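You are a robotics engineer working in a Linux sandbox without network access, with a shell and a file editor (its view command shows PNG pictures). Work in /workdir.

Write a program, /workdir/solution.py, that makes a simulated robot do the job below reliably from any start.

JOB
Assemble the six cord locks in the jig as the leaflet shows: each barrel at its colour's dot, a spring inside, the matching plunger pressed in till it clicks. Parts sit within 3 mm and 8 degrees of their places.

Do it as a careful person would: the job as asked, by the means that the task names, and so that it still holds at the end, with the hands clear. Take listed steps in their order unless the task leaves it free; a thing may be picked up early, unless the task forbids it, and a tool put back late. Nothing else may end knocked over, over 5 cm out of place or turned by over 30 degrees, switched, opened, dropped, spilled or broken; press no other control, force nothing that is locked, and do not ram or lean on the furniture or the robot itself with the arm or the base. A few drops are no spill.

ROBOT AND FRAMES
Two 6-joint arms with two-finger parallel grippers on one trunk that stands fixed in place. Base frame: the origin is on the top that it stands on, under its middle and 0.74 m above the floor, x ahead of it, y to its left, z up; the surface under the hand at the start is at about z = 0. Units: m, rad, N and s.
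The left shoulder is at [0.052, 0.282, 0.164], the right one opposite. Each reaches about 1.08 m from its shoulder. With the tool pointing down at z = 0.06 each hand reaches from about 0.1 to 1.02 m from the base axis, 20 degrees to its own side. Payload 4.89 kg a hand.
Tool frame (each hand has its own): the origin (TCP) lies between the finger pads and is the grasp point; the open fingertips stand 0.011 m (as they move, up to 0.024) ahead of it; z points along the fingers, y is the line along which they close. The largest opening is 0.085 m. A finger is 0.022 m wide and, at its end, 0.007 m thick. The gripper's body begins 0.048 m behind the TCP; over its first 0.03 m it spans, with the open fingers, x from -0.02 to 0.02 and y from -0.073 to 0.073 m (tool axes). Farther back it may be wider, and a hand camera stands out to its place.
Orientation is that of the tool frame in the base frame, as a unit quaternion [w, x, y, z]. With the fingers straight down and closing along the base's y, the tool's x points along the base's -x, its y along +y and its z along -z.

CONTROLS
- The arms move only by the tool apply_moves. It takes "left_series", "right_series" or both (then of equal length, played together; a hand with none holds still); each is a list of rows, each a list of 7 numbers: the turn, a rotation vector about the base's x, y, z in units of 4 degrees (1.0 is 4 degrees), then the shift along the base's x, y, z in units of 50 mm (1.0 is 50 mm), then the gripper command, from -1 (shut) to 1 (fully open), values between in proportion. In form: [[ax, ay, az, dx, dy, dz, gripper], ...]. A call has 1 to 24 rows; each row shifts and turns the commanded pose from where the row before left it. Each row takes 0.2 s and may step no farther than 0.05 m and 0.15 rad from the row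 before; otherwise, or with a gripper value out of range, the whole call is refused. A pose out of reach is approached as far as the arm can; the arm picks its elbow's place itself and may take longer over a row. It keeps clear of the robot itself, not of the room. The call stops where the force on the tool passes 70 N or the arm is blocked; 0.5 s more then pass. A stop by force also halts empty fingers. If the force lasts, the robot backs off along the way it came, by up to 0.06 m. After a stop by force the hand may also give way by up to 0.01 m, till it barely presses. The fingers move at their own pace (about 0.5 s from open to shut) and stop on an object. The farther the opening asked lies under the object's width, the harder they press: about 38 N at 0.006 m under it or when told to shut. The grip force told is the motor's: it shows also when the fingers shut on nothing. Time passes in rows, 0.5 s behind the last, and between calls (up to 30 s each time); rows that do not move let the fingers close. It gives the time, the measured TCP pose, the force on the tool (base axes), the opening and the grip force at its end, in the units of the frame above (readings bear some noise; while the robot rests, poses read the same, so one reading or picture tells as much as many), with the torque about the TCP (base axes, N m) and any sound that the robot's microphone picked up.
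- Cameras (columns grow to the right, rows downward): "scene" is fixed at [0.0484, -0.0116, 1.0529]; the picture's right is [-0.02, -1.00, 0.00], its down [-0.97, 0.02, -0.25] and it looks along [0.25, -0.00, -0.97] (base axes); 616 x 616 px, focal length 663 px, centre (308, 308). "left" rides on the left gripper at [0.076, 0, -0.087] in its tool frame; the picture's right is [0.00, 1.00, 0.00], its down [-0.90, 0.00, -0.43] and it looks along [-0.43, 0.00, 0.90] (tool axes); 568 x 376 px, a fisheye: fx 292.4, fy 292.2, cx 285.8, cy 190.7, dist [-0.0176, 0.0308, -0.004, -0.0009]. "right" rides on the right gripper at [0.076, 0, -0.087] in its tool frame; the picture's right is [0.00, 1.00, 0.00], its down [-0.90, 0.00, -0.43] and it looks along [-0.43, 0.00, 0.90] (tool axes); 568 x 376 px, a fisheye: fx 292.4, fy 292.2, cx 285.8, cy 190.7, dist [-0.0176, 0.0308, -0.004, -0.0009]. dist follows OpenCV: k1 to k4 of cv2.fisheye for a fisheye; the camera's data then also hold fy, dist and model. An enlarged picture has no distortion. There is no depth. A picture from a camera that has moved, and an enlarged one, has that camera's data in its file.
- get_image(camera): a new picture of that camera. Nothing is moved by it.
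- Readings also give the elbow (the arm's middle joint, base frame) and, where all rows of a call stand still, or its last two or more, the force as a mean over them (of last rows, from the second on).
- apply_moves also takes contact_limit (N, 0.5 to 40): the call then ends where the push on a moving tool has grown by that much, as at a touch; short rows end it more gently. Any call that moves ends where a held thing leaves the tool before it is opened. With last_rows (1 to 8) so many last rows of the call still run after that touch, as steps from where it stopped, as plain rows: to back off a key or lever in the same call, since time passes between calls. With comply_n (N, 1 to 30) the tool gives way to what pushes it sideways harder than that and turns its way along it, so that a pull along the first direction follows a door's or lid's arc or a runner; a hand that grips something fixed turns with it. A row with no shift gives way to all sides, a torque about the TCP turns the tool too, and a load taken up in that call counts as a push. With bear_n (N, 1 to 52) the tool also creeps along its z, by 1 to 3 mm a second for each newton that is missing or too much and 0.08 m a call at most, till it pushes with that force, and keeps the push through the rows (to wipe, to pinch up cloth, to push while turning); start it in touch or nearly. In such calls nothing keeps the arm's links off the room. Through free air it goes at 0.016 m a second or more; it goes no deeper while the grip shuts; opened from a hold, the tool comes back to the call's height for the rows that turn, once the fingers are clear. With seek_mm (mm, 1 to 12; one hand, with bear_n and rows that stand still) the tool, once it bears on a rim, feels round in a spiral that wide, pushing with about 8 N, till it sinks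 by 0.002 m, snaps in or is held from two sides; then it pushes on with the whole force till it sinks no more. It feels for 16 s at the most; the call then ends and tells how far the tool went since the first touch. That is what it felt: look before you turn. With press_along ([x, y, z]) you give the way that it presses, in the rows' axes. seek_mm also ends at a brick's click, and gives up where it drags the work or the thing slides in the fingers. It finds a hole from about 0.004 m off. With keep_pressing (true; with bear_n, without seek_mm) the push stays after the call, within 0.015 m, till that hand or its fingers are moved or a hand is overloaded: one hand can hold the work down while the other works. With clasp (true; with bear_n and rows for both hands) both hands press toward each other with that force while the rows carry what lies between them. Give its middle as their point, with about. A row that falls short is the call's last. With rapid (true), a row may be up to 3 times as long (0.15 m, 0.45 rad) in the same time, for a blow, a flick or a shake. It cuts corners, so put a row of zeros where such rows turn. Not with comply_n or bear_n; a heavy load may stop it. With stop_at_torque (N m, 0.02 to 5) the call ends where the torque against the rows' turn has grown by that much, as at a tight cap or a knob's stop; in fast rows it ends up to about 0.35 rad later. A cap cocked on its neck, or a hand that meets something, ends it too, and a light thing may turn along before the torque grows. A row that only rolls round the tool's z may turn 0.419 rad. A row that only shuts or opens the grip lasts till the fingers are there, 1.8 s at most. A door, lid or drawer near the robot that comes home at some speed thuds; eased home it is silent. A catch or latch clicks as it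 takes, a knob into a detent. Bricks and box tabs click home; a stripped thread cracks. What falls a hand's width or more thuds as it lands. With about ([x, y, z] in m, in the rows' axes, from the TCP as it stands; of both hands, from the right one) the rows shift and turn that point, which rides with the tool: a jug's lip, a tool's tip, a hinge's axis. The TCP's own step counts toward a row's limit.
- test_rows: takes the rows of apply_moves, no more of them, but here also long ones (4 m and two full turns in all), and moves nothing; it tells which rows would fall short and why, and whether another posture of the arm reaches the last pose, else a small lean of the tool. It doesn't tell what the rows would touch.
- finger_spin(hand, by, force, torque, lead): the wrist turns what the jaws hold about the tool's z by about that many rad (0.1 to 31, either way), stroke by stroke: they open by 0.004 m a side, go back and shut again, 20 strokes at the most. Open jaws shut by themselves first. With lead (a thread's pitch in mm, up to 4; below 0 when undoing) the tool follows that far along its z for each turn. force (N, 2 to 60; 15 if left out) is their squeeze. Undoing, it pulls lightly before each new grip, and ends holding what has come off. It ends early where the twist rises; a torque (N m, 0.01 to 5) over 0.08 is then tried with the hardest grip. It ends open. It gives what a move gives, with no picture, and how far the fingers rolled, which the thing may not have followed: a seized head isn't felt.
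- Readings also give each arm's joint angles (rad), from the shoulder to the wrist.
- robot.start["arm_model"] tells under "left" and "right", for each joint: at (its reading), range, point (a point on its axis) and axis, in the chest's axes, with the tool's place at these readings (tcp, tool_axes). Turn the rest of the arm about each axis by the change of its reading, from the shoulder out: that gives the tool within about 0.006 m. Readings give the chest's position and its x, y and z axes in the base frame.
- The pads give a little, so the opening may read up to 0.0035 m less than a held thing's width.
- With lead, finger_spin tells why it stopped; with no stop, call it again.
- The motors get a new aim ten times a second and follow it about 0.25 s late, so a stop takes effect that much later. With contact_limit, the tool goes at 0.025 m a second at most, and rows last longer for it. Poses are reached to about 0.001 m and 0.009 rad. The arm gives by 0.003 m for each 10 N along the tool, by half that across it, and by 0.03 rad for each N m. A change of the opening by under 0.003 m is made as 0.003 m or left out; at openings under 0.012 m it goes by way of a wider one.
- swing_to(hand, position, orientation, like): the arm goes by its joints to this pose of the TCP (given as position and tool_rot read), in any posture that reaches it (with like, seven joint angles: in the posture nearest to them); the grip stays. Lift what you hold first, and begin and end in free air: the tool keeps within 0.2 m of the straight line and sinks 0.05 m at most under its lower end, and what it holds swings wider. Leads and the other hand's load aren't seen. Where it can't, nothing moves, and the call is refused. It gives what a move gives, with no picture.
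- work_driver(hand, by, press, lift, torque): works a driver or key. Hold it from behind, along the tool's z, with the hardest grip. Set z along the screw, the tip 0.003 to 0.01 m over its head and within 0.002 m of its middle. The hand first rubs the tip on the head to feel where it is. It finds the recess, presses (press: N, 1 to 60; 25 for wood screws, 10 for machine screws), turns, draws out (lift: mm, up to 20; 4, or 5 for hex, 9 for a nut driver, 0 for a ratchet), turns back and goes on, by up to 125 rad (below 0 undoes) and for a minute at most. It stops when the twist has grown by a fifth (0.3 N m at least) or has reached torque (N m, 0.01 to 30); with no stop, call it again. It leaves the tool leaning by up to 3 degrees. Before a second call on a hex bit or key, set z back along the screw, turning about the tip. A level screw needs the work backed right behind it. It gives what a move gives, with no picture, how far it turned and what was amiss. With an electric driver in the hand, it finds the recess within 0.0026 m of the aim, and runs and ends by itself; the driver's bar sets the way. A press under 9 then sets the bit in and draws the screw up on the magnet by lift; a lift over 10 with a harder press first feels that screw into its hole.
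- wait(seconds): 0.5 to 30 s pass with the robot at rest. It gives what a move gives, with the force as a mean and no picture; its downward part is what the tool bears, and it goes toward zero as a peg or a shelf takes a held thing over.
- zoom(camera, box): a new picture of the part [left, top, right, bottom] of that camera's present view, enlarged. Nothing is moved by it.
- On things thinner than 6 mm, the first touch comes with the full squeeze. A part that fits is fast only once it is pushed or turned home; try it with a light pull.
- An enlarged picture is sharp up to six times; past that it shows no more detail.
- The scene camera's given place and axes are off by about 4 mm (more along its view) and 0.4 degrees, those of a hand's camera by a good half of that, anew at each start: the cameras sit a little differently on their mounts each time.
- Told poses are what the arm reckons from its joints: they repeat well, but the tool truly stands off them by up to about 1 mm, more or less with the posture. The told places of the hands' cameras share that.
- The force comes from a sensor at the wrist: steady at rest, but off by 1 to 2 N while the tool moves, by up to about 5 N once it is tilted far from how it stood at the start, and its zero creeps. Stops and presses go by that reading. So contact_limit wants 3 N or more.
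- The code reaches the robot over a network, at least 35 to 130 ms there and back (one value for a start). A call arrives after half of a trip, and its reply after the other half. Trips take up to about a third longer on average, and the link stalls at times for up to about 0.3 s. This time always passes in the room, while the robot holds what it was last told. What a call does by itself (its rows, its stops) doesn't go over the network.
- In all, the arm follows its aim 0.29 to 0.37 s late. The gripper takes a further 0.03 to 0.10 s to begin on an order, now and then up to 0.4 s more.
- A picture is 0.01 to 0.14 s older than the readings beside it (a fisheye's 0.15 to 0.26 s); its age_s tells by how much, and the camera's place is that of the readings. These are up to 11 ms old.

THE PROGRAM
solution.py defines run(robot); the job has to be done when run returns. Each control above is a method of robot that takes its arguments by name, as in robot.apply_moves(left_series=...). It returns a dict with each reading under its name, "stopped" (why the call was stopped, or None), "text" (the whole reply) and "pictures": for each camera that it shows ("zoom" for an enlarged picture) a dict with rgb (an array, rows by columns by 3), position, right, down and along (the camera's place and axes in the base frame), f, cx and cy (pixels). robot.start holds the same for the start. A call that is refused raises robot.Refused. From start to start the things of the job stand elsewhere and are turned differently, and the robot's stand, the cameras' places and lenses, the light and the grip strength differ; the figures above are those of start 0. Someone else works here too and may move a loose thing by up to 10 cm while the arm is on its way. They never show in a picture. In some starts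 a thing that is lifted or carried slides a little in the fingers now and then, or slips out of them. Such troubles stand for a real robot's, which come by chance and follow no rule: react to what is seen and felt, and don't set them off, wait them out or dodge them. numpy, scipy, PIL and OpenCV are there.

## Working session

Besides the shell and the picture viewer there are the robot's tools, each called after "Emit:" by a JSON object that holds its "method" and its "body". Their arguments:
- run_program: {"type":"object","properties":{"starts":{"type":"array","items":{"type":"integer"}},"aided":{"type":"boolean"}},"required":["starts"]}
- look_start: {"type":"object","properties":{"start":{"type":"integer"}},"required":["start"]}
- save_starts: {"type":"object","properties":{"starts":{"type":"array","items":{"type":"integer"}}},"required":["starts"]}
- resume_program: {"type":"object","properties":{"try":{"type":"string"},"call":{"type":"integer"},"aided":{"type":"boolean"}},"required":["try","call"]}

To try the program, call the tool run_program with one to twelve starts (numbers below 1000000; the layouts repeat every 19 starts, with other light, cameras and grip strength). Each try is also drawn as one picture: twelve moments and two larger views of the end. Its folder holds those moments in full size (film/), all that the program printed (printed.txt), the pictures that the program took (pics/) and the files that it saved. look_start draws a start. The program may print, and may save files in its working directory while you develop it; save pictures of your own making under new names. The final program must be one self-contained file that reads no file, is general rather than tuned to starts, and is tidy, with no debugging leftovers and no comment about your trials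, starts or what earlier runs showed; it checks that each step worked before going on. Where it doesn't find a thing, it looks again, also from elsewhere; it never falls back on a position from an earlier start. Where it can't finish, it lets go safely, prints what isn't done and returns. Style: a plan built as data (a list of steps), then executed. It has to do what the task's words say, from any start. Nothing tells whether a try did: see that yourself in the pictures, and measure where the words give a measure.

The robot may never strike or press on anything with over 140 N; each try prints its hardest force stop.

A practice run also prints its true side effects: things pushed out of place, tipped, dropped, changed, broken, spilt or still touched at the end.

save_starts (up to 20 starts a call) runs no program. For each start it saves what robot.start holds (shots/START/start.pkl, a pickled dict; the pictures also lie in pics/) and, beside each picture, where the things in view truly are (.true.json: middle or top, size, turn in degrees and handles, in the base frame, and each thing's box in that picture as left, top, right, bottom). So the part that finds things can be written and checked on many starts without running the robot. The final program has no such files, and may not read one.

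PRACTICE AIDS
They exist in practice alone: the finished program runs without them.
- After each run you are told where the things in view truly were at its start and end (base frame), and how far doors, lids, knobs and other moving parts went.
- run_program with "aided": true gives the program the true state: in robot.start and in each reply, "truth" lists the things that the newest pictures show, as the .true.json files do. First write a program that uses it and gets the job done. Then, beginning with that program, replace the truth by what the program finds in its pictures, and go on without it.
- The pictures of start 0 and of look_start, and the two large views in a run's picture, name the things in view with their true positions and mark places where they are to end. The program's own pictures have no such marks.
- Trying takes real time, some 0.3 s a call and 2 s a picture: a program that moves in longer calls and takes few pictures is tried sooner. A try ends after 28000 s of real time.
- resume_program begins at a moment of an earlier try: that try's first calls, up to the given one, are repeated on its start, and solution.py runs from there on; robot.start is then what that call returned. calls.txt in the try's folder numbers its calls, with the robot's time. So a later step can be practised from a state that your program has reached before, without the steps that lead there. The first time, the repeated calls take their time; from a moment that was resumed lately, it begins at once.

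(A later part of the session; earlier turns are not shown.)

```bash
cd /workdir && cat src/e_fit.py src/f_parts.py
```

```text
# ---------------------------------------------------------------- fitting outlines to pictures

COLOURS = ("red", "blue", "yellow")


def smooth(image, sigma):
    return cv2.GaussianBlur(image, (0, 0), sigma)


def disc(radius):
    return cv2.getStructuringElement(cv2.MORPH_ELLIPSE, (2 * int(round(radius)) + 1,) * 2)


def stuff(view, name):
    """How much each pixel looks like this material: from 0 (not at all) to 1."""
    if name not in view.layers:
        rgb = smooth(view.rgb.astype(np.float32), 0.8)
        total = rgb.sum(-1) + 12
        warm, cool = (rgb[..., 0] - rgb[..., 1]) / total, (rgb[..., 2] - rgb[..., 1]) / total
        if name == "dark":
            score = np.log(700 / total) / 2.5
        else:
            score = {"red": (warm - abs(cool) - 0.04) / 0.18,
                     "blue": (cool - 0.04) / 0.14,
                     "yellow": (-cool - 0.9 * abs(warm - 0.03) - 0.06) / 0.09,
                     "wood": np.minimum((warm - 0.02) / 0.045, (0.08 - abs(warm + cool)) / 0.04)}[name]
        if name in COLOURS:
            solid = score > 0.5
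            score = score + (binary_fill_holes(solid) & ~solid) * 9
        view.layers[name] = np.clip(score, 0, 1).astype(np.float32)
    return view.layers[name]


def outline(view, solids, count):
    """Points along the outline of joined convex solids, and their outward normals in the picture."""
    hulls = []
    for solid in solids:
        pixels = view.project(solid)
        order = cv2.convexHull(pixels.astype(np.float32), returnPoints=False)[:, 0]
        edges = np.roll(pixels[order], -1, 0) - pixels[order]
        hulls.append((solid[order], pixels[order], edges, unit(edges[:, ::-1] * [1, -1])))
    spacing = sum(np.linalg.norm(hull[2], axis=1).sum() for hull in hulls) / count
    points, normals = [], []
    for hull in hulls:
        corners, _, edges, outward = hull
        run = np.r_[0, np.cumsum(np.linalg.norm(edges, axis=1))]
        place = np.interp(np.arange(spacing / 2, run[-1], spacing), run, np.arange(len(run)))
        edge = place.astype(int)
        on_edge = corners[edge] + (place - edge)[:, None] * (corners[(edge + 1) % len(corners)] - corners[edge])
        free = np.ones(len(edge), bool)
        for other in hulls:
            if other is not hull:
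                free &= (view.project(on_edge) @ other[3].T - np.sum(other[1] * other[3], 1)).max(1) > 0.5
        points.append(on_edge[free])
        normals.append(outward[edge][free])
    return np.vstack(points), np.vstack(normals)


def find_edges(view, score, pixels, normals, reach):
    """Along each normal: how far out the score falls most steeply, and by how much."""
    step = max(1.0, reach / 12)
    offsets = np.arange(-int(reach / step) - 3, int(reach / step) + 4) * step
    profile = view.sample(score, pixels[:, None] + offsets[:, None] * normals[:, None])
    fall = (profile[:, :-4] + profile[:, 1:-3] - profile[:, 3:-1] - profile[:, 4:]) / 2
    offsets = offsets[2:-2]
    best = 1 + np.argmax((fall * (1 - 0.5 * (offsets / reach) ** 2))[:, 1:-1], axis=1)
    before, peak, after = (fall[np.arange(len(best)), best + k] for k in (-1, 0, 1))
    between = np.clip((before - after) / np.minimum(2 * (before - 2 * peak + after), -1e-6), -0.5, 0.5)
    return offsets[best] + between * step, peak


@dataclass
class Sight:
    """Convex solids (in a thing's own frame) that a view should show where the score is high."""
    view: View
    solids: list
    score: np.ndarray
    hidden: np.ndarray = None


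def fit(T, sights, freedom, axes=None, reach=4 * MM):
    """Moves a thing till its outlines lie on the pictures' edges.

    The freedom is how far it may be off T: three shifts and three turns along the axes.
    Returns its pose and the share of its visible outline that met an edge.
    """
    axes = np.eye(3) if axes is None else axes
    freedom, change, share = np.maximum(freedom, 1e-7), np.zeros(6), 0.0
    start = T
    for part in (1, 1, 0.7, 0.5, 0.35, 0.25, 0, 0, 0):
        lhs, rhs, met = np.diag(freedom ** -2.0), -change / freedom ** 2, []
        for sight in sights:
            view, scale = sight.view, sight.view.scale(T[:3, 3])
            points, normals = outline(view, [carry(T, solid) for solid in sight.solids], 120)
            pixels = view.project(points)
            seen = view.shows(pixels, 4)
            if sight.hidden is not None:
                seen &= view.sample(sight.hidden, pixels) < 0.01
            if seen.sum() < 6:
                continue
            points, normals, pixels = points[seen], normals[seen], pixels[seen]
            blur = max(0.7, 0.15 * MM * scale)
            span = max(part * reach * scale, 4 * blur)
            miss, fall = find_edges(view, sight.score, pixels, normals, span)
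            push = np.stack([np.sum((view.project(points + 1e-4 * axis) - pixels) * normals, 1) for axis in axes.T], 1) / 1e-4
            jacobian = np.c_[push, np.cross((points - T[:3, 3]) @ axes, push)]
            weight = np.clip(fall / 0.15 - 0.3, 0, 1) / (1 + (3 * miss / span) ** 2) / (6 * blur ** 2)
            # Blur makes a whole outline seem a little wider or narrower; that says nothing of its distance.
            swell = weight / (weight.sum() + (0.3 * MM * scale) ** -2)
            lhs += jacobian.T @ (weight[:, None] * (jacobian - swell @ jacobian))
            rhs += jacobian.T @ (weight * (miss - swell @ miss))
            met.append((fall > 0.08) & (abs(miss - swell @ miss) < 2.2 * blur))
        if not met:
            return T, 0.0
        share = float(np.concatenate(met).mean())
        change += np.linalg.solve(lhs, rhs)
        T = pose(start[:3, 3] + axes @ change[:3], turn(axes @ change[3:]) @ start[:3, :3])
    return T, share


def pad_solids(gap):
    return [np.array([(x, side * y, z) for x, z in pad_outline(gap) for y in (gap / 2, gap / 2 + PAD_THICK)])
            for side in (1, -1)]


def finger_solids(gap):
    """Roughly what the fingers hide from their own camera, in the tool frame."""
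    end, y = tip(gap), gap / 2
    finger = [[(x, y + dy, z) for x in (-0.012, 0.012) for dy in (0, 0.015) for z in (end, end - 0.04)],
              [(x, side, z) for x in (-0.021, 0.021) for side, z in
               ((y, end - 0.038), (y + 0.035, end - 0.038), (0.075, -0.065), (0.0, -0.065))]]
    return [np.array(solid) * [1, side, 1] for solid in finger for side in (1, -1)]


def behind_fingers(view, grow=4):
    return view.mask([carry(view.tool, solid) for solid in finger_solids(view.gap)], grow)


def measure_mount(view):
    """The camera's true place on the hand, from where it sees the open finger pads; and the fit's share."""
    end, y = tip(view.gap), view.gap / 2
    backs = [np.array([(x, side * (y + dy), z) for x in (-0.004, 0.014) for dy in (0.0045, 0.03) for z in (end - 0.004, end - 0.05)])
             for side in (1, -1)]
    hidden = view.mask([carry(view.tool, back) for back in backs])
    sight = Sight(view, pad_solids(view.gap), stuff(view, "dark"), hidden)
    T, share = fit(view.tool, [sight], [6 * MM] * 3 + [0] * 3, view.tool[:3, :3], reach=9 * MM)
    return inverse(T) @ view.tool @ view.mount, share


# ---------------------------------------------------------------- the parts

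def oval(long, short, *heights, power=2.5):
    """The corners of an upright oval prism; sizes in mm."""
    angle = np.linspace(0, 2 * np.pi, 32, endpoint=False)
    ring = np.c_[np.cos(angle), np.sin(angle)]
    ring = np.sign(ring) * abs(ring) ** (2 / power) * [long / 2, short / 2]
    return np.vstack([np.c_[ring, np.full(len(ring), z)] for z in heights]) * MM


def tipped(angle, roll=0):
    """A part with its top tipped toward +x by this many degrees, after a roll about its axis."""
    return turn(Y * angle * DEG) @ turn(Z * roll * DEG)


@dataclass(eq=False)
class Kind:
    """A sort of part.  In its own frame z points up as assembled and x along the oval's length."""
    name: str
    solids: list
    half: np.ndarray
    rests: list         # the ways in which it can rest on a flat top
    racked: float       # the height of its middle in its tray or rack
    seated: float       # and in the jig
    handle: tuple       # the stretch of its axis that the pads should hold
    drops: tuple        # how far above its seat it may be let go
    mouth: float        # the height of the rim that it goes through

    def height(self, axes):
        """How high its middle lies over what it rests on."""
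        return -np.min(np.vstack(self.solids) @ axes[2])


BARREL = Kind("barrel", [oval(19.9, 14.9, -13.2, 13.4)], np.array([10, 7.5, 13.5]) * MM,
              [tipped(0), tipped(90, 90), tipped(90)], racked=17.5 * MM, seated=25.5 * MM,
              handle=(2 * MM, 13 * MM), drops=(0,), mouth=22 * MM)
SPRING = Kind("spring", [oval(8, 8, -8, 8, power=2)], np.array([4, 4, 8]) * MM,
              [tipped(0), tipped(90, 90)], racked=17 * MM, seated=22 * MM,
              handle=(3.5 * MM, 8 * MM), drops=(15.5 * MM, 17 * MM, 18.5 * MM), mouth=39 * MM)
PLUNGER = Kind("plunger", [np.vstack([oval(18.5, 13.5, 11.5), oval(19.9, 14.9, 10.8, 3.5)]),
                           np.vstack([oval(14.5, 9.4, 3.5, -10.2), oval(12, 7, -11.5)])], np.array([10, 7.5, 11.5]) * MM,
               [tipped(80, 90), tipped(78), tipped(180), tipped(0)], racked=16.5 * MM, seated=41.5 * MM,
               handle=(3.5 * MM, 11 * MM), drops=(1 * MM, 2.5 * MM), mouth=39 * MM)
KINDS = (BARREL, SPRING, PLUNGER)


@dataclass(eq=False)
class Part:
    """A part and its pose.  It shows only above its floor; a sure one needs no closer look."""
    kind: Kind
    colour: str
    pose: np.ndarray
    floor: float = 0.0
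    sure: bool = False
    quality: float = 0.0

    @property
    def place(self):
        return self.pose[:3, 3]

    @property
    def upright(self):
        return self.pose[2, 2] > 0.95

    def solids(self):
        """What shows of it, in the base frame."""
        return [np.maximum(carry(self.pose, solid), [-9, -9, self.floor]) for solid in self.kind.solids]

    def box(self):
        return Box(self.pose, self.kind.half, 0.4 * self.kind.half.min())

    def sight(self, view, score, hidden=None):
        return Sight(view, [carry(inverse(self.pose), solid) for solid in self.solids()], score, hidden)

    def __str__(self):
        return f"{self.colour} {self.kind.name}"


def wire(view, grey):
    """How much each pixel looks like a spring: curly and, off grey things, bluer than its ground."""
    mm = MM * view.scale(view.focus)
    rgb = view.rgb.astype(np.float32)
    light = np.log(rgb.sum(-1) + 60)
    down, across = np.gradient((smooth(light, max(0.8, 0.15 * mm)) - smooth(light, max(1.6, 0.4 * mm))) * max(1, 0.2 * mm))
    a, b, c = (smooth(square, mm) for square in (across * across, across * down, down * down))
    curly = np.sqrt(np.maximum((a + c) / 2 - np.hypot((a - c) / 2, b), 0))
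    curly -= 1.5 * np.median(curly)
    rgb = smooth(rgb, max(1.0, 0.25 * mm))
    cool = (rgb[..., 2] - rgb[..., :2].mean(-1)) / (rgb.sum(-1) + 12)
    bluer = cool - cv2.morphologyEx(smooth(cool, mm), cv2.MORPH_OPEN, np.ones((int(13 * mm) | 1,) * 2))
    steel = np.min([(bluer - 0.002) / 0.008, (cool + 0.1) / 0.04, (curly - 0.002) / 0.005], 0)
    steel = cv2.morphologyEx(np.clip(steel, 0, 1), cv2.MORPH_CLOSE, disc(2.5 * mm))
    coil = np.clip((curly - 0.005) / 0.015, 0, 1) * (mm > 3)
    return np.where(grey, cv2.morphologyEx(coil, cv2.MORPH_OPEN, disc(2 * mm)), steel) if grey.any() else steel


def match(view, score, hidden, guesses, reach):
    """Slides each guessed part over the score, up to reach.  Returns the one that explains most of it."""
    scale = view.scale(guesses[0].place)
    shrink = min(1.0, 2000 / scale)
    slide, half = int(reach * scale * shrink), int(0.02 * scale * shrink)

    def crop(image, middle):
        to_crop = np.c_[np.eye(2) * shrink, slide + half - middle * shrink]
        return cv2.warpAffine(image, to_crop, (2 * (slide + half) + 1,) * 2)

    middle = view.project(guesses[0].place)
    gain = crop(((2 * score - 1) * (hidden == 0)).astype(np.float32), middle)
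    best = (-np.inf,)
    for guess in guesses:
        stamp = np.zeros((2 * half + 1,) * 2, np.uint8)
        own = view.project(guess.place)
        for solid in guess.solids():
            hull = cv2.convexHull(((view.project(solid) - own) * shrink + half).astype(np.float32))
            cv2.fillConvexPoly(stamp, np.round(hull * 8).astype(np.int32), 1, cv2.LINE_8, 3)
        _, top, _, at = cv2.minMaxLoc(cv2.matchTemplate(gain, stamp.astype(np.float32), cv2.TM_CCORR))
        top *= 1 if guess.sure else 0.85
        if top > best[0]:
            best = top, guess, middle + (np.array(at) - slide) / shrink, top / max(1, stamp.sum())
    _, guess, pixel, quality = best
    return replace(guess, pose=pose(view.at_height(pixel, guess.place[2]), guess.pose[:3, :3]), quality=quality)
```

```bash
cd /workdir && cat src/g_table.py src/h_close.py
```

```text
# ---------------------------------------------------------------- what stands on the table

PITCH, SEAT_COUNT = 0.045, 6
PLATE_TOP, RING_TOP, RING_OFFSET, RACK_TOP, TRAY_FLOOR = 0.012, 0.022, 0.023, 0.016, 0.004
DOTS = np.array([[0, (k - 2.5) * PITCH, PLATE_TOP] for k in range(SEAT_COUNT)])
TRAY_PLACES = np.array([[x * PITCH, y * PITCH, BARREL.racked] for x in (-1, 0, 1) for y in (-0.5, 0.5)])
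LEAFLET_ICONS = np.array([[x, y + 0.038 * k, z] for x, y, z in ((0.066, 0.08, 0.113), (0.132, -0.055, 0.227))
                          for k in range(3)])
RACKS = {PLUNGER: (0.15, 0.09), SPRING: (0.23, 0.044)}
TABLE_NEAR, TABLE_FAR, TABLE_SIDE = -0.06, 0.7, 0.66
JIG_TO_WALL, JIG_TO_SIDE = 0.39, 0.63


def block(frame, x, y, length, width, height, radius=0.0):
    """A box that stands on the table at (x, y) of the frame."""
    return Box(frame @ pose((x, y, height / 2)), np.array([length, width, height]) / 2, radius)


def blobs(mask):
    """The middles and pixel counts of a mask's patches."""
    _, _, stats, middles = cv2.connectedComponentsWithStats(mask.astype(np.uint8))
    return zip(middles[1:], stats[1:, cv2.CC_STAT_AREA])


def spots(views, colours, z, least, most):
    """Where patches of these colours lie if they are at the height z; least and most are areas in square mm."""
    found = []
    for view, colour in product(views, colours):
        for pixel, count in blobs(stuff(view, colour) > 0.3):
            if count > 12:
                point = view.at_height(pixel, z)
                if least < count / (MM * view.scale(point)) ** 2 < most:
                    found.append(point)
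    return np.reshape(found, (-1, 3))


def constellation(model, seen, slack, needed):
    """The pose on the table that lays the model's points on most of their spots, or None."""
    model, seen = model[:, 0] + 1j * model[:, 1], [s[:, 0] + 1j * s[:, 1] for s in seen]
    best, best_score = None, 0
    for i, j in combinations(range(len(model)), 2):
        spans = seen[j][None] - seen[i][:, None]
        for a, b in np.argwhere(abs(abs(spans) - abs(model[j] - model[i])) < slack):
            laid = seen[i][a] + (model - model[i]) * np.exp(1j * np.angle(spans[a, b] / (model[j] - model[i])))
            nearest = np.array([s[np.argmin(abs(s - p))] if len(s) else np.inf for s, p in zip(seen, laid)])
            hit = abs(nearest - laid) < slack
            score = np.sum(1 - 0.5 * abs(nearest - laid)[hit] / slack)
            if hit.sum() >= needed and score > best_score:
                best, best_score = (model[hit], nearest[hit]), score
    if best is None:
        return None
    own, found = best
    yaw = np.angle(np.sum((found - found.mean()) * np.conj(own - own.mean())))
    origin = found.mean() - own.mean() * np.exp(1j * yaw)
    return pose((origin.real, origin.imag, 0), turn(Z * yaw))


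def mean_stuff(views, name, points):
    """A material's score at these points, as a mean over the views that show them."""
    total, count = np.zeros(points.shape[:-1]), np.zeros(points.shape[:-1])
    for view in views:
        pixels = view.project(points)
        shown = view.shows(pixels, 2)
        shown[shown] = view.sample(behind_fingers(view), pixels[shown]) < 0.5
        total[shown] += view.sample(stuff(view, name), pixels[shown])
        count += shown
    return total / np.maximum(count, 1)


@dataclass(eq=False)
class Seat:
    """A ring of the jig, the colour of its dot, the kinds of parts that are in it and their poses as last seen."""
    index: int
    colour: str = None
    holds: tuple = ()
    seen: dict = field(default_factory=dict)
    cocked: bool = False
    clicked: bool = False
    checked: bool = False

    def frame(self, jig, kind):
        """The pose of a part of this kind when it is home."""
        return jig @ pose((RING_OFFSET, DOTS[self.index, 1], kind.seated), turn(Z * np.pi / 2))

    def skew(self, jig, kind):
        """How far the part of this kind is turned out of line."""
        return wrap(heading(self.seen[kind][:3, 0]) - heading(self.frame(jig, kind)[:3, 0]))

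    def dot(self, view, hidden):
        return Sight(view, [oval(12, 12, 0, power=2) + DOTS[self.index]], stuff(view, self.colour), hidden)

    def colour_of(self, kind):
        return "steel" if kind is SPRING else self.colour

    @property
    def due(self):
        """The kind of part that goes in next."""
        return next((kind for kind in KINDS if kind not in self.holds), None)


class Table:
    """All that is known of the things on the table."""

    def __init__(self):
        self.jig = self.leaflet = self.tray = None
        self.racks, self.parts = {}, []
        self.seats = [Seat(k) for k in range(SEAT_COUNT)]

    def note_snap(self, place):
        for seat in self.seats:
            seat.clicked |= SPRING in seat.holds and apart(seat.frame(self.jig, PLUNGER)[:3, 3], place) < PITCH / 2

    def covers(self, points):
        """Whether these points are over the table."""
        x, y = np.moveaxis(points - self.jig[:3, 3], -1, 0)[:2]
        return (points[..., 0] > TABLE_NEAR) & (x < JIG_TO_WALL) & (abs(y) < JIG_TO_SIDE)

    def bounds(self):
        """The wall behind the table, the ends of the room for work, and the leaflet."""
        wall = 0.62 if self.jig is None else self.jig[0, 3] + JIG_TO_WALL
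        boxes = [Box(pose(place), np.ones(3)) for place in ((wall + 1, 0, 0), (0, 1.75, 0), (0, -1.75, 0))]
        return boxes + ([self.leaflet] if self.leaflet else [])

    def find_leaflet(self, views):
        seen = [spots(views, [colour], icon[2], 70, 400) for icon, colour in zip(LEAFLET_ICONS, 2 * COLOURS)]
        frame = constellation(LEAFLET_ICONS, seen, 10 * MM, 5)
        if frame is None:
            raise Trouble("the leaflet is not to be seen")
        self.leaflet = Box(frame @ pose(axes=turn(Y * 30 * DEG)) @ pose((0.075, 0, 0.15)), np.array([0.078, 0.213, 0.158]))

    def find_jig(self, views):
        """Notes the colours of the dots and returns the jig's rough pose."""
        row = constellation(DOTS, [spots(views, COLOURS, PLATE_TOP, 60, 170)] * SEAT_COUNT, 3 * MM, SEAT_COUNT)
        if row is None:
            raise Trouble("the jig is not to be seen")
        rings = np.vstack([oval(21, 26, RING_TOP / MM) + [RING_OFFSET, y, 0] for y in DOTS[:, 1]])
        jig = max((row, row @ pose(axes=turn(Z * np.pi))), key=lambda T: mean_stuff(views, "dark", carry(T, rings)).mean())
        scores = [mean_stuff(views, colour, carry(jig, DOTS)) for colour in COLOURS]
        for seat, best in zip(self.seats, np.argmax(scores, 0)):
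            seat.colour = COLOURS[best]
        return jig

    def find_racks(self, views):
        cell = 2 * MM
        grid = np.stack(np.meshgrid(np.arange(0, TABLE_FAR, cell), np.arange(-TABLE_SIDE, TABLE_SIDE, cell), RACK_TOP), -1)[:, :, 0]
        wood = cv2.morphologyEx(np.uint8((mean_stuff(views, "wood", grid) > 0.55) & self.covers(grid)), cv2.MORPH_OPEN, disc(2))
        for contour in cv2.findContours(wood, cv2.RETR_EXTERNAL, cv2.CHAIN_APPROX_SIMPLE)[0]:
            corners = cv2.boxPoints(cv2.minAreaRect(contour)) * cell + grid[0, 0, :2]
            short, long = sorted((corners[1] - corners[0], corners[2] - corners[1]), key=np.linalg.norm)
            for kind, size in RACKS.items():
                if np.allclose([np.linalg.norm(long), np.linalg.norm(short)], size, atol=0.014):
                    self.racks[kind] = block(pose((*corners.mean(0), 0), turn(Z * heading(long))), 0, 0, *size, RACK_TOP)

    def find_tray(self, views):
        seen = [p for p in spots(views, COLOURS, BARREL.racked, 200, 650) if self.support(p) == 0]
        frame = constellation(TRAY_PLACES, [np.reshape(seen, (-1, 3))] * len(TRAY_PLACES), 5 * MM, 5)
        if frame is not None:
            self.tray = frame

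    def jig_boxes(self):
        return [block(self.jig, 0.019, 0, 0.058, 0.298, PLATE_TOP), block(self.jig, 0.019, 0, 0.024, 0.338, 3 * MM),
                *(block(self.jig, 0.019, y, 0.01, 0.01, 6 * MM) for y in (-0.159, 0.159))]

    def tray_boxes(self):
        if self.tray is None:
            return []
        return [block(self.tray, 0, 0, 0.18, 0.13, TRAY_FLOOR),
                *(block(self.tray, x, 0, 0.005, 0.13, 0.012) for x in (-0.0875, 0.0875)),
                *(block(self.tray, 0, y, 0.18, 0.005, 0.012) for y in (-0.0625, 0.0625))]

    def rings(self):
        return [block(self.jig, RING_OFFSET, y, 0.025, 0.03, RING_TOP, 2 * MM) for y in DOTS[:, 1]]

    def seated(self, *seats):
        """The barrels and plungers in these seats, or in all."""
        return [Part(kind, seat.colour, seat.frame(self.jig, kind), RING_TOP)
                for seat in seats or self.seats for kind in seat.holds if kind is not SPRING]

    def obstacles(self, but=None):
        """All that a hand could run into, the table's top included."""
        boxes = [Box(pose((0, 0, -0.5)), np.array([2, 2, 0.5])), *self.racks.values(), *self.tray_boxes()]
        boxes += [self.leaflet] if self.leaflet else []
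        boxes += self.jig_boxes() + self.rings() if self.jig is not None else []
        return boxes + [part.box() for part in self.parts + self.seated() if part is not but]

    def support(self, point):
        """The height of the flat top on which a thing at this place would rest."""
        tops = self.jig_boxes()[:2] + self.tray_boxes()[:1] + list(self.racks.values())
        return max([2 * box.half[2] for box in tops if box.distance(np.array([point[0], point[1], MM])) < 0], default=0)

    def lookalikes(self, colour):
        """The dots and seated parts that could be taken for a loose part of this colour, as solids."""
        seats = [seat for seat in self.seats if colour in (seat.colour, "steel")]
        dots = [carry(self.jig, oval(12, 12, 0, power=2) + DOTS[seat.index]) for seat in seats]
        return dots + [solid for seat in seats for part in self.seated(seat) for solid in part.solids()]

    def evidence(self, view, colour):
        """The score for parts of this colour in a view, and the mask of what in it is no loose part."""
        mm = MM * view.scale(view.focus)
        solids = [*view.body, self.leaflet.corners(), *(solid for part in self.seated() for solid in part.solids())]
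        hidden = behind_fingers(view) | view.mask(solids + self.lookalikes(colour), int(2 * mm))
        if colour in COLOURS:
            return stuff(view, colour), hidden
        rings = [carry(self.jig, oval(25, 30, PLATE_TOP / MM, RING_TOP / MM) + [RING_OFFSET, y, 0]) for y in DOTS[:, 1]]
        painted = np.max([stuff(view, name) for name in COLOURS], 0) > 0.4
        hidden |= view.mask(rings, int(mm)) | cv2.dilate(np.uint8(painted), disc(1.5 * mm))
        return wire(view, view.mask([box.corners() for box in self.jig_boxes() + self.tray_boxes()], int(2 * mm))), hidden

    def guesses(self, view, pixel, kind, colour):
        """For each way in which a part could rest so as to show at this pixel: the part in all its turns."""
        floor = self.support(view.at_height(pixel, 0.018))
        ways = [(axes, floor + kind.height(axes), False) for axes in kind.rests]
        if kind in self.racks and self.racks[kind].distance(view.at_height(pixel, 0.022) - 0.01 * Z) < 0:
            ways = [(tipped(0), kind.racked, True), *ways]
        elif (kind, floor) in ((BARREL, TRAY_FLOOR), (SPRING, 0)):
            ways[0] = (*ways[0][:2], True)
        elif floor == TRAY_FLOOR and len(self.seated()) < SEAT_COUNT:
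            ways = []
        for axes, z, usual in ways:
            level = abs(axes[2, 2]) > 0.95
            count = (1 if kind is SPRING else 10) if level else (24 if kind is PLUNGER else 12)
            yield [Part(kind, colour, pose(view.at_height(pixel, z), turn(Z * yaw) @ axes), floor, usual)
                   for yaw in np.linspace(0, np.pi * (2 if count == 24 else 1), count, endpoint=False)]

    def detect(self, view, colour):
        """The loose parts of this colour that a view shows."""
        score, hidden = self.evidence(view, colour)
        kinds, least = ([BARREL, PLUNGER], 130) if colour in COLOURS else ([SPRING], 25)
        left, found = score * (hidden == 0), []
        for pixel, count in blobs(left > 0.5):
            point = view.at_height(pixel, 0.01)
            scale = view.scale(point)
            area = count / (MM * scale) ** 2
            while least < area < 1300 and self.covers(point) and view.shows(pixel, 0.012 * scale):
                guesses = [guess for kind in kinds for way in self.guesses(view, pixel, kind, colour) for guess in way]
                part = match(view, left, hidden, guesses, np.sqrt(area) * MM * 0.6)
                if part.quality < 0.35:
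                    break
                covered = view.mask(part.solids(), int(MM * scale))
                left, area = left * (covered == 0), area - covered.sum() / (MM * scale) ** 2
                found.append(replace(part, sure=part.sure and part.quality > 0.65))
        return found

    def notice(self, view):
        """Adds the parts that a view shows to the known ones."""
        for colour in (*COLOURS, "steel"):
            for part in self.detect(view, colour):
                same = [known for known in self.parts if known.colour == colour and apart(known.place, part.place) < 8 * MM]
                if all(part.quality > known.quality for known in same):
                    self.parts = [known for known in self.parts if known not in same] + [part]


# ---------------------------------------------------------------- close looks

def around(point, half):
    return Box(pose(point), np.full(3, half)).corners()


def evidence_for(table, part, view):
    """The score for a part in a view, and the mask of what could hide it or be taken for it."""
    score, hidden = table.evidence(view, part.colour)
    toward = unit(view.eye - part.place)
    others = [solid for other in table.parts if other is not part and
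              (other.colour == part.colour or (other.place - part.place) @ toward > 0) for solid in other.solids()]
    walls = [box.corners() for box in (*table.racks.values(), *table.jig_boxes()[:1], *table.tray_boxes()[1:], *table.rings())
             if 2 * box.half[2] > part.floor + MM and box.distance(part.place + toward * [MM, MM, 0]) < box.distance(part.place)]
    return score, hidden | view.mask(others, int(2 * MM * view.scale(part.place))) | view.mask(walls)


def overlap(part, views, evidence):
    """How well the part's outline and the patches in the views cover each other, from 0 to 1."""
    both = either = 0
    for view, (score, hidden) in zip(views, evidence):
        inside, patch = view.mask(part.solids()) > 0, score > 0.3
        near = view.mask([around(view.focus, 0.014)]) > hidden
        both += np.sum(inside & patch & near)
        either += np.sum((inside | patch) & near)
    return both / max(either, 1)


def crossing(eyes, points):
    """Where the lines from the eyes through the points come closest to each other."""
    across = [np.eye(3) - np.outer(ray, ray) for ray in unit(np.subtract(points, eyes))]
    return np.linalg.solve(sum(across), sum(matrix @ eye for matrix, eye in zip(across, eyes)))


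def identify(table, part, views):
    """What lies near the part's place and how, from two views.  Its quality tells how well that fits."""
    evidence = [evidence_for(table, part, view) for view in views]
    found = []
    for kind in [SPRING] if part.kind is SPRING else [BARREL, PLUNGER]:
        for way in table.guesses(views[0], views[0].project(part.place), kind, part.colour):
            way = [replace(guess, pose=pose((*part.place[:2], guess.place[2]), guess.pose[:3, :3])) for guess in way]
            matches = [match(view, *seen, way, 0.012) for view, seen in zip(views, evidence)]
            place = crossing([view.eye for view in views], [guess.place for guess in matches])
            for guess in matches:
                for resting, start in ((True, (*place[:2], guess.place[2])), (False, place)):
                    guess = replace(guess, pose=pose(start, guess.pose[:3, :3]))
                    found.append((overlap(guess, views, evidence), resting, guess))
    results = []
    for _, resting, guess in sorted(found, key=lambda entry: -entry[0])[:8]:
        if resting:
            roll = 0.1 if abs(guess.pose[2, 2]) < 0.9 else 0
            freedom, axes = [3 * MM, 3 * MM, 0.2 * MM, roll, 0, 0.3], turn(Z * heading(guess.pose[:3, 2] + 1e-9 * X))
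        else:
            freedom, axes = [3 * MM] * 3 + [0.2] * 3, None
        T, _ = fit(guess.pose, [guess.sight(view, *seen) for view, seen in zip(views, evidence)], freedom, axes, reach=3 * MM)
        guess = replace(guess, pose=T, sure=True)
        results.append(replace(guess, quality=overlap(guess, views, evidence) - (0 if resting else 0.1 if guess.kind is SPRING else 0.025)))
    return max(results, key=lambda guess: guess.quality, default=replace(part, quality=0.0))


def refit(table, part, view):
    """The part as a view from just above it shows it.  Its quality tells whether it is still there."""
    score, hidden = evidence_for(table, part, view)
    if np.mean(hidden[view.mask(part.solids()) > 0]) > 0.8:
        return replace(part, quality=1.0)
    turns = (0,) if part.kind is SPRING and part.upright else (0, 8, -8, 16, -16)
    guesses = [replace(part, pose=pose(part.place, turn(Z * angle * DEG) @ part.pose[:3, :3])) for angle in turns]
    guess = match(view, score, hidden, guesses, 7 * MM)
    freedom = [2 * MM, 2 * MM, 0.1 * MM, 0, 0, 0.15 * (len(turns) > 1)]
    guess = replace(guess, pose=fit(guess.pose, [guess.sight(view, score, hidden)], freedom, reach=2.5 * MM)[0])
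    whole = view.mask(guess.solids())
    inside = whole > hidden
    return replace(guess, quality=float(np.sum(score[inside] > 0.3) / max(inside.sum(), 0.2 * whole.sum(), 1)))


def in_fingers(table, part, held, view):
    """Where a held part sits in the tool frame, and the share of its outline that shows this.  It may have slid down."""
    guess = replace(part, pose=view.tool @ held, floor=0.0)
    hidden = behind_fingers(view)
    if part.kind is SPRING:
        score = wire(view, np.ones_like(hidden))
    else:
        score = stuff(view, part.colour)
        hidden |= view.mask(table.lookalikes(part.colour), int(1.5 * MM * view.scale(view.focus)))
    T, share = fit(guess.pose, [guess.sight(view, score, hidden)], [0.8 * MM, 0.3 * MM, 1.5 * MM, 0, 0.02, 0.05],
                   turn(Z * split_yaw(view.tool[:3, :3])[0]), reach=5 * MM)
    return inverse(view.tool) @ T, share


def seat_in_view(table, seat, view, load):
    """How the seat has to be shifted to agree with a view from just above it, past the load's solids."""
    near = [other for other in table.seats if abs(other.index - seat.index) <= 1]
    grow = int(1.5 * MM * view.scale(view.focus))
    hidden = behind_fingers(view) | view.mask(load, grow)
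    standing = {other: view.mask([solid for part in table.seated(other) for solid in part.solids()], grow) for other in near}
    covered = hidden | np.max(list(standing.values()), 0) | view.mask([ring.corners() for ring in table.rings()])
    sights = [other.dot(view, covered) for other in near]
    if BARREL in seat.holds:
        barrel = table.seated(seat)[0]
        hidden = hidden | np.max([standing[other] for other in near if other is not seat], 0)
        hidden |= view.mask([carry(table.jig, sight.solids[0]) for sight in sights], grow) & ~view.mask(barrel.solids())
        hidden |= view.mask([carry(barrel.pose, oval(23, 18, -5, -1))], grow) & ~view.mask([carry(barrel.pose, oval(24, 19, 5, 16))])
        sights.append(Sight(view, [carry(inverse(table.jig), solid) for solid in barrel.solids()], stuff(view, seat.colour), hidden))
    T, share = fit(table.jig, sights, [1.5 * MM, 1.5 * MM, 0.3 * MM, 0, 0, 0.003], reach=4 * MM)
    home = inverse(table.jig) @ seat.frame(table.jig, BARREL)
    return ((T @ home)[:3, 3] - (table.jig @ home)[:3, 3]) * [1, 1, 0] * (share > 0.4), share


def is_hollow(view, barrel):
    """Whether the barrel's top end is the open one: a closed end is evenly shaded."""
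    face = np.vstack([oval(17.5 * share, 12.5 * share, 13.4) for share in (0.25, 0.5, 0.75, 1)])
    shade = view.sample(smooth(view.rgb.astype(np.float32), 1.0), view.project(carry(barrel.pose, face))).max(-1)
    dim, bright = np.percentile(shade, (10, 90))
    DEBUG(f'hollow {dim:.0f} {bright:.0f}')
    return dim < 0.72 * bright


def top_face(table, seat, kind, view):
    """A seated part in a view from straight above: its pose, whether that fits its seat, and whether its paint shows at all."""
    part = Part(kind, seat.colour, seat.frame(table.jig, kind), kind.seated + kind.half[2] - 2 * MM)
    paint = np.ptp(smooth(view.rgb.astype(np.float32), 0.8), axis=-1) * (stuff(view, seat.colour) > 0.2)
    rim = view.sample(paint, view.project(carry(part.pose, oval(17, 12, kind.half[2] / MM))))
    sight = part.sight(view, np.clip(paint / max(np.median(rim), 5), 0, 1))
    T, share = fit(part.pose, [sight], [2 * MM, 2 * MM, 0, 0, 0, 0.2], reach=3 * MM)
    skew = rotvec(T[:3, :3] @ part.pose[:3, :3].T)[2]
    DEBUG(f'top {kind.name} share {share:.2f} off {apart(T[:3, 3], part.place) * 1000:.1f} {skew / DEG:.1f}')
    return T, share > 0.7 and apart(T[:3, 3], part.place) < 3 * MM and abs(skew) < 25 * DEG, np.mean(rim > 5) > 0.2


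def seat_content(table, seat, view):
    """What a view from straight above shows in a seat: its kinds of parts (None if they are amiss), and the poses seen."""
    barrel, in_place, shows = top_face(table, seat, BARREL, view)
    if not shows:
        return (), {}
    rgb = smooth(view.rgb.astype(np.float32), 1.0)
    circle = oval(2, 2, 0, power=2)

    def shade(points):
        return view.sample(rgb, view.project(carry(barrel, points)))

    rim, middle = np.median(shade(oval(18.4, 13.4, 13.4)), 0), np.median(shade(oval(5, 5, 13.4, power=2)), 0)
    centres = np.array(list(product(np.arange(-4, 4.1, 0.4), np.arange(-2, 2.1, 0.4), [4.5]))) * MM
    inner, on, outer = (shade(centres[:, None] + radius * circle)[..., np.argmin(rim)] for radius in (2.5, 3.6, 4.7))
    coil = np.max(np.mean(np.clip(on - np.maximum(inner, outer), -10, 10), 1))
    DEBUG(f'content {seat.index} {seat.colour} holds {len(seat.holds)} dark {middle.max() / rim.max():.2f} ring {coil:.1f} rim {rim.max():.0f}')
    if middle.max() > 0.7 * rim.max():
        plunger, in_place, _ = top_face(table, seat, PLUNGER, view)
        return (KINDS, {PLUNGER: plunger}) if in_place and SPRING in seat.holds else (None, {})
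    return (KINDS[:2 if coil > 2 else 1], {BARREL: barrel}) if in_place else (None, {})
```

```bash
cd /workdir && cat src/i_plan.py
```

```text
# ---------------------------------------------------------------- planning routes and grasps

HOVER, DRAG = 0.035, 0.025
LEANS = np.array([0, 10, 20, 30, 35, 40, 45, 50, 55, 60]) * DEG
PAD_SPOTS = np.array(list(product([0, 2.5, -2.5, 5, -5, 7, -7, 8.5, -8.5], [0], [-2.5, -3.2, -4, -5.5, -7.5]))) * MM
PAD_FACE = Box(pose((0, 0, -PAD_LENGTH / 2)), np.array([PAD_HALF, 1, PAD_LENGTH / 2]), PAD_CORNER)


def crowding(room, least, ample):
    """The cost of having only this much room: none if it is ample, endless under the least."""
    return np.inf if room < least else 3 * (max(0.0, ample - room) / (ample - least)) ** 2


def hand_cost(name, busy, place):
    """The busy hand is preferred, but not for the far side of the table."""
    return 0.3 * (name != busy) + 2.5 * max(0, -SIDE[name] * place[1])


class Room:
    """The free space of one arm while the other is parked."""

    def __init__(self, table, name, but=None):
        self.name = name
        self.things = Crowd(table.obstacles(but))
        parked = park_pose(OTHER[name])
        self.other = arm_posture(OTHER[name], parked)[1] + [(parked[:3, 3] + 0.06 * Z, parked[:3, 3] + 0.1 * Z, 0.11)]
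        self.fixed = Crowd(MAST + table.bounds())

    def for_fingers(self, T, gap, load=None):
        """The gap between the things on the table and the hand with its load."""
        balls = hand_balls(round(gap, 3))
        return self.things.clearance(carry_balls(T, balls if load is None else np.vstack([balls, load])), 0.01)

    def for_arm(self, T, gap):
        """The room that the arm has to spare, toward the robot, its surroundings and its joints' ends."""
        posture = arm_posture(self.name, T)
        if posture is None or joint_margin(posture[0]) < 0.02:
            return -1.0
        joints, links = posture
        hand, arm = carry_balls(T, hand_balls(round(gap, 3))), link_balls(links[3:])
        both = np.vstack([hand, arm])
        return min(0.1 * joint_margin(joints), link_gap(hand, links[:5]) - 0.015, link_gap(link_balls(links[6:]), links[:3]) - 0.035,
                   link_gap(both, self.other) - 0.015, self.fixed.clearance(both) - 0.003, self.things.clearance(arm, 0.05) - 0.02)

    def arm_cost(self, T, gap):
        """The cost of coming down to this pose."""
        cost = crowding(self.for_arm(T, gap), 0.002, 0.02)
        if cost == np.inf or self.for_arm(shifted(T, HOVER * Z), gap) < 0.002:
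            return np.inf
        return cost + 0.05 * arm_posture(self.name, T)[0][5] ** 2

    def blindness(self, T, point):
        """The cost of what stands between the camera at this pose and the point."""
        ray = carry(T, CAMERA_MOUNT[:3, 3]) - point
        sight = balls_along(point + 0.018 * unit(ray), point + 0.8 * ray, 0, 0.008)
        free = min(self.things.clearance(sight), self.fixed.clearance(sight) - 0.005,
                   link_gap(sight, self.other + arm_posture(self.name, T)[1][:5]))
        return 3 * np.clip(1 - free / 0.004, 0, 1)

    def route(self, start, end, gap, load=None):
        """Poses from start to end that keep clear of everything, low and direct if that can be; or None."""
        tightest, legs = np.clip(self.for_arm(start, gap), -0.02, 0), {}

        def passable(way, margin):
            if any(self.for_arm(T, gap) < tightest for T in way[1:]):
                return False
            rolls = [posture[0][5] for posture in (arm_posture(self.name, T) for T in way) if posture]
            between = (T for a, b in zip(way, way[1:]) for T in line(a, b, stride=STRIDE if margin < 0.005 else 0.014))
            return np.all(abs(np.diff(rolls)) < 1) and all(self.for_fingers(T, gap, load) > margin for T in between)

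        def leg(a, b, margin):
            key = a.tobytes(), b.tobytes()
            if key not in legs:
                ways = sorted((line(a, b, laps) for laps in (0, 1, -1)), key=len)
                legs[key] = next((way + [b] for way in ways if passable([a] + way, margin)), None)
            return legs[key]

        def raised(T, level, backward=False):
            way = T[:3, 2] if backward else Z
            return shifted(T, max(0, level - T[2, 3]) * way / way[2])

        ys = (start[1, 3] + end[1, 3]) / 2, 0.6 * start[1, 3], 0.6 * end[1, 3], 0
        detours = [[], [start[:2, 3]], [end[:2, 3]], *([place] for place in product((0.26, 0.18, 0.34), ys))]
        for detour, level, *backward in product(detours, (0.085, 0.11, 0.15, 0.22, 0.32, 0.45), (False, True), (False, True)):
            stops = [start, raised(start, level, backward[0]),
                     *(pose((*place, level), T[:3, :3]) for place in detour for T in (start, end)),
                     raised(end, level, backward[1]), end]
            poses = []
            for k, (a, b) in enumerate(zip(stops, stops[1:])):
                more = [] if np.allclose(a, b) else leg(a, b, 0.002 if k in (0, len(stops) - 2) else 0.008)
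                if more is None:
                    break
                poses += more
            else:
                return poses


def vantage(table, hand, point, slants, distances, yaw=None, suits=lambda toward: True):
    """The name of a hand and a pose from which it sees the point, out of a direction that suits."""
    rooms = {name: Room(table, name) for name in SIDE}
    yaw = split_yaw(hand.aim[:3, :3])[0] if yaw is None else yaw
    options = []
    for name, (i, slant), (j, distance), k in product(SIDE, enumerate(slants), enumerate(distances), range(-3, 5)):
        T = viewpoint(point, yaw + k * np.pi / 4, slant, distance)
        if suits(unit(carry(T, CAMERA_MOUNT[:3, 3]) - point)):
            options.append((0.15 * i + 0.7 * j + 0.2 * abs(k) + hand_cost(name, hand.name, point), name, T))
    best = (np.inf, None, None)
    for cost, name, T in sorted(options, key=lambda option: option[0]):
        if cost >= best[0]:
            break
        room = rooms[name]
        cost += crowding(room.for_arm(T, hand.gap), 0.002, 0.015) + np.where(room.for_fingers(T, hand.gap) < 0.01, np.inf, 0)
        if cost < best[0]:
            best = min(best, (cost + room.blindness(T, point), name, T), key=lambda option: option[0])
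    if best[1] is None:
        raise Trouble("no hand can get a look at it")
    return best[1:]


@dataclass
class Grasp:
    """A way to take a part, and the pose in which to let it go again."""
    cost: float = np.inf
    hand: str = None
    tool: np.ndarray = None
    held: np.ndarray = None
    width: float = 0.0
    opening: float = 0.0
    goal: np.ndarray = None
    direct: bool = True


def lean_cost(axes, most_roll=0.25):
    """Leaning costs; a tool that lies too flat or on its side will not do."""
    lean = np.arccos(np.clip(-axes[2, 2], -1, 1))
    return (lean / (45 * DEG)) ** 2 if lean < 62 * DEG and abs(axes[2, 1]) < most_roll else np.inf


def stances(part):
    """The tool orientations from which the jaws can close on a part: cost, the part's pose, tool axes, width."""
    axis = part.pose[:3, 2]
    standing = abs(axis[2]) > 0.9
    count = 24 if standing and part.kind is SPRING else 4
    first = heading(part.pose[:3, 0] if standing else axis)
    for k, lean in product(range(count), np.r_[LEANS, -LEANS[1:]]):
        axes, own = tool_axes(first + 2 * np.pi * k / count, lean), part.pose
        endwise = abs(axes[:, 1] @ axis) > 0.7
        if endwise:
            axes = turn(cross(axes[:, 1], axis) * np.sign(axes[:, 1] @ axis)) @ axes
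        elif part.kind is SPRING:
            up = axis if axis @ axes[:, 2] < 0 else -axis
            across = unit(cross(axes[:, 1], up))
            own = pose(part.place, np.c_[across, cross(up, across), up])
        width = np.ptp(np.vstack(part.kind.solids) @ own[:3, :3].T @ axes[:, 1])
        yield lean_cost(axes, 0.6) + 10 * width + endwise, own, axes, width


def pad_holds(kind, own, axes, width):
    """The tool poses that put the part's handle between the pads, with their costs, the firmest first."""
    handle = carry(own, np.outer(np.linspace(*kind.handle, 12), Z))
    middle = handle.mean(0)
    middle -= axes[:, 1] * ((middle - own[:3, 3]) @ axes[:, 1])
    covered = np.clip(-PAD_FACE.distance(((handle - middle) @ axes + PAD_SPOTS[:, None]).reshape(-1, 3)) / (3.5 * MM), 0, 1)
    covered = covered.reshape(len(PAD_SPOTS), -1).mean(1)
    costs = 4 * (1 - covered) ** 2 + 0.5 * (PAD_SPOTS[:, 0] / (8 * MM)) ** 2 - 20 * PAD_SPOTS[:, 2]
    return [(costs[k], pose(middle - axes @ (PAD_SPOTS[k] + tip(width) * Z), axes)) for k in np.argsort(costs) if covered[k] > 0.35]


def free_spots(table, near, but=None):
    """Places on the bare table with room all round, the handiest first."""
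    grid = np.array(list(product(np.arange(0.13, 0.5, 0.02), np.arange(-0.36, 0.37, 0.02), [0.012])))
    room = Crowd(table.obstacles(but)[1:] + MAST).distances(grid).min(0)
    hubs = np.min([np.linalg.norm(grid - arm_base(name), axis=1) for name in SIDE], 0)
    cost = 0.5 * np.linalg.norm(grid - near, axis=1) - 6 * np.minimum(room, 0.05) - np.minimum(hubs, 0.3)
    spots = []
    for k in np.argsort(cost):
        if room[k] > 0.03 and all(apart(grid[k], spot) > 0.07 for spot in spots):
            spots.append(grid[k] * [1, 1, 0])
    return spots


class Planner:
    """Finds the grasp that suits both where a part is and where it has to go."""

    def __init__(self, table, part, busy, failed):
        self.table, self.part, self.busy, self.failed = table, part, busy, failed
        self.rooms = {name: Room(table, name, part) for name in SIDE}
        self.fingers = self.rooms[busy].for_fingers

    def failures(self, axes, part):
        """How often a grasp like this has gone wrong."""
        return sum(apart(T[:3, 3], part.place) < 0.04 and np.linalg.norm(rotvec(axes @ T[:3, :3].T)) < 25 * DEG for T in self.failed)

    def grasp(self, part, goals, drops):
        """The cheapest grasp that brings the part to one of the goals (cost, pose), or at most a drop above it."""
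        options = []
        for cost, own, axes, width in stances(part):
            cost += 2 * self.failures(axes, part)
            ends = [(extra + lean_cost(goal[:3, :3] @ own[:3, :3].T @ axes) + 0.03 * (1 - axes[:, 1] @ goal[:3, :3] @ own[:3, :3].T @ axes[:, 1]), goal)
                    for extra, goal in goals]
            ends = [end for end in ends if end[0] < np.inf]
            if ends:
                options.append((cost + min(end[0] for end in ends), cost, own, axes, width, ends))
        best = Grasp()
        for bound, cost, own, axes, width, ends in sorted(options, key=lambda option: option[0]):
            if bound + 0.9 >= best.cost:
                break
            holds = pad_holds(part.kind, own, axes, width)
            arms = []
            for name, room in self.rooms.items():
                at_part = room.arm_cost(holds[0][1], width) + hand_cost(name, self.busy, part.place)
                if at_part + bound < best.cost:
                    at_part += room.blindness(shifted(holds[0][1], HOVER * Z), part.place) / 2
                    arms += [(at_part + extra + room.arm_cost(shifted(goal, drops[0] * Z) @ inverse(own) @ holds[0][1], width), name, goal)
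                             for extra, goal in ends]
            arm_cost, name, goal = min(arms, key=lambda arm: arm[0], default=(np.inf, None, None))
            for hold_cost, tool in holds:
                so_far = cost + arm_cost + hold_cost
                if so_far + 0.25 >= best.cost:
                    break
                taking, opening = self.taking(tool, width)
                if so_far + taking < best.cost:
                    held = inverse(tool) @ own
                    leaving, drop = min((crowding(self.fingers(shifted(goal, drop * Z) @ inverse(held), width), 0.7 * MM, 2 * MM) / 3
                                         + 200 * (drop - drops[0]), drop) for drop in drops)
                    end = shifted(goal, drop * Z)
                    if so_far + taking + leaving < best.cost and all(self.rooms[name].arm_cost(T, width) < np.inf for T in (tool, end @ inverse(held))):
                        best = Grasp(so_far + taking + leaving, name, tool, held, width, opening, end)
        return best

    def taking(self, tool, width):
        """The cost of the tightness round the fingers at this pose, and the opening to come down with."""
        options = [(np.inf, 0.0)]
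        for extra, spare in ((0, 12 * MM), (0.3, 8 * MM), (1, 5 * MM)):
            gaps = (width, width + spare)
            if min(options)[0] > extra and all(self.fingers(tool, gap) > 0.7 * MM for gap in gaps):
                beside = min(self.fingers(shifted(tool, 2.5 * MM * Z), gap) for gap in gaps)
                options.append((extra + crowding(beside, 0.7 * MM, 3.5 * MM), width + spare))
        return min(options)

    def to_seat(self, part, seat):
        home = seat.frame(self.table.jig, part.kind)
        quarters = range(4) if part.kind is SPRING else (0, 2)
        goals = [(0.8 * (k % 2), home @ pose(axes=turn(Z * k * np.pi / 2))) for k in quarters]
        return self.grasp(part, goals, part.kind.drops)

    def to_table(self, seat):
        """The grasp that lays the part down where, and so that, it is better to take."""
        kind, now = self.part.kind, self.part.pose[:3, :3]
        attitudes = [(0, now)] + [(1.5, axes) for axes in kind.rests[:2] if abs(axes[2, 2] - now[2, 2]) > 0.5]
        fallback = Grasp()
        if self.grasp(self.part, [(0, shifted(self.part.pose, HOVER * Z))], (0,)).cost == np.inf:
            return fallback
        for spot in free_spots(self.table, self.part.place, self.part)[:8]:
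            goals = []
            for (extra, axes), yaw in product(attitudes, np.arange(8) * np.pi / 4):
                axes = turn(Z * (yaw - heading(axes[:, 0] if abs(axes[2, 2]) > 0.9 else axes[:, 2]))) @ axes
                laid = replace(self.part, pose=pose(spot + Z * kind.height(axes), axes), floor=0.0)
                goals.append((extra + min(self.to_seat(laid, seat).cost, 20), laid.pose))
            best = replace(self.grasp(self.part, goals, (0,)), direct=False)
            fallback = min(fallback, best, key=lambda grasp: grasp.cost)
            if best.cost < 8:
                break
        return fallback

    def plan(self, seat):
        direct = self.to_seat(self.part, seat)
        if direct.cost < 4:
            return direct
        staged = self.to_table(seat)
        return direct if direct.cost < staged.cost + 1 else staged

    def way_out(self):
        """A rough pinch, from any side, that draws the part into the open."""
        part, best = self.part, Grasp()
        crowd = Crowd(self.table.obstacles(part)[1:] + MAST)
        shares = np.array([[0.25], [0.5], [0.75], [1]])
        steps = sorted(turn(np.outer(np.arange(12), Z) * np.pi / 6) @ X * DRAG,
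                       key=lambda step: np.exp(-crowd.distances(part.place + shares * step) / (8 * MM)).sum())
        for lean, yaw in product(np.array([0, 20, -20, 40, -40]) * DEG, np.arange(24) * np.pi / 12):
            axes = tool_axes(yaw, lean)
            across = (np.vstack(part.solids()) - part.place) @ axes[:, 1]
            middle, width = part.place + axes[:, 1] * (across.max() + across.min()) / 2, np.ptp(across)
            for x, depth in product((0, 4, -4, 7, -7, 9.5, -9.5), (3, 1, -1.5)):
                tool = pose(middle - axes @ [x * MM, 0, tip(width) - depth * MM], axes)
                cost = lean_cost(axes) + (x / 7) ** 2 + (3 - depth) ** 2 / 5 + 2 * self.failures(axes, part)
                taking, opening = self.taking(tool, width) if cost < best.cost else (np.inf, 0)
                for (rank, step), name in product(enumerate(steps[:4]), SIDE) if cost + taking < best.cost else ():
                    total = cost + taking + 0.3 * rank + hand_cost(name, self.busy, middle)
                    way = [shifted(tool, share * step + MM * Z) for share in shares]
                    if total < best.cost and all(self.fingers(T, opening) > 0.7 * MM for T in way):
                        total += self.rooms[name].arm_cost(tool, opening) + self.rooms[name].arm_cost(way[-1], opening) / 2
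                        held = inverse(tool) @ part.pose
                        best = min(best, Grasp(total, name, tool, held, width, opening, way[-1] @ held), key=lambda grasp: grasp.cost)
        return best
```

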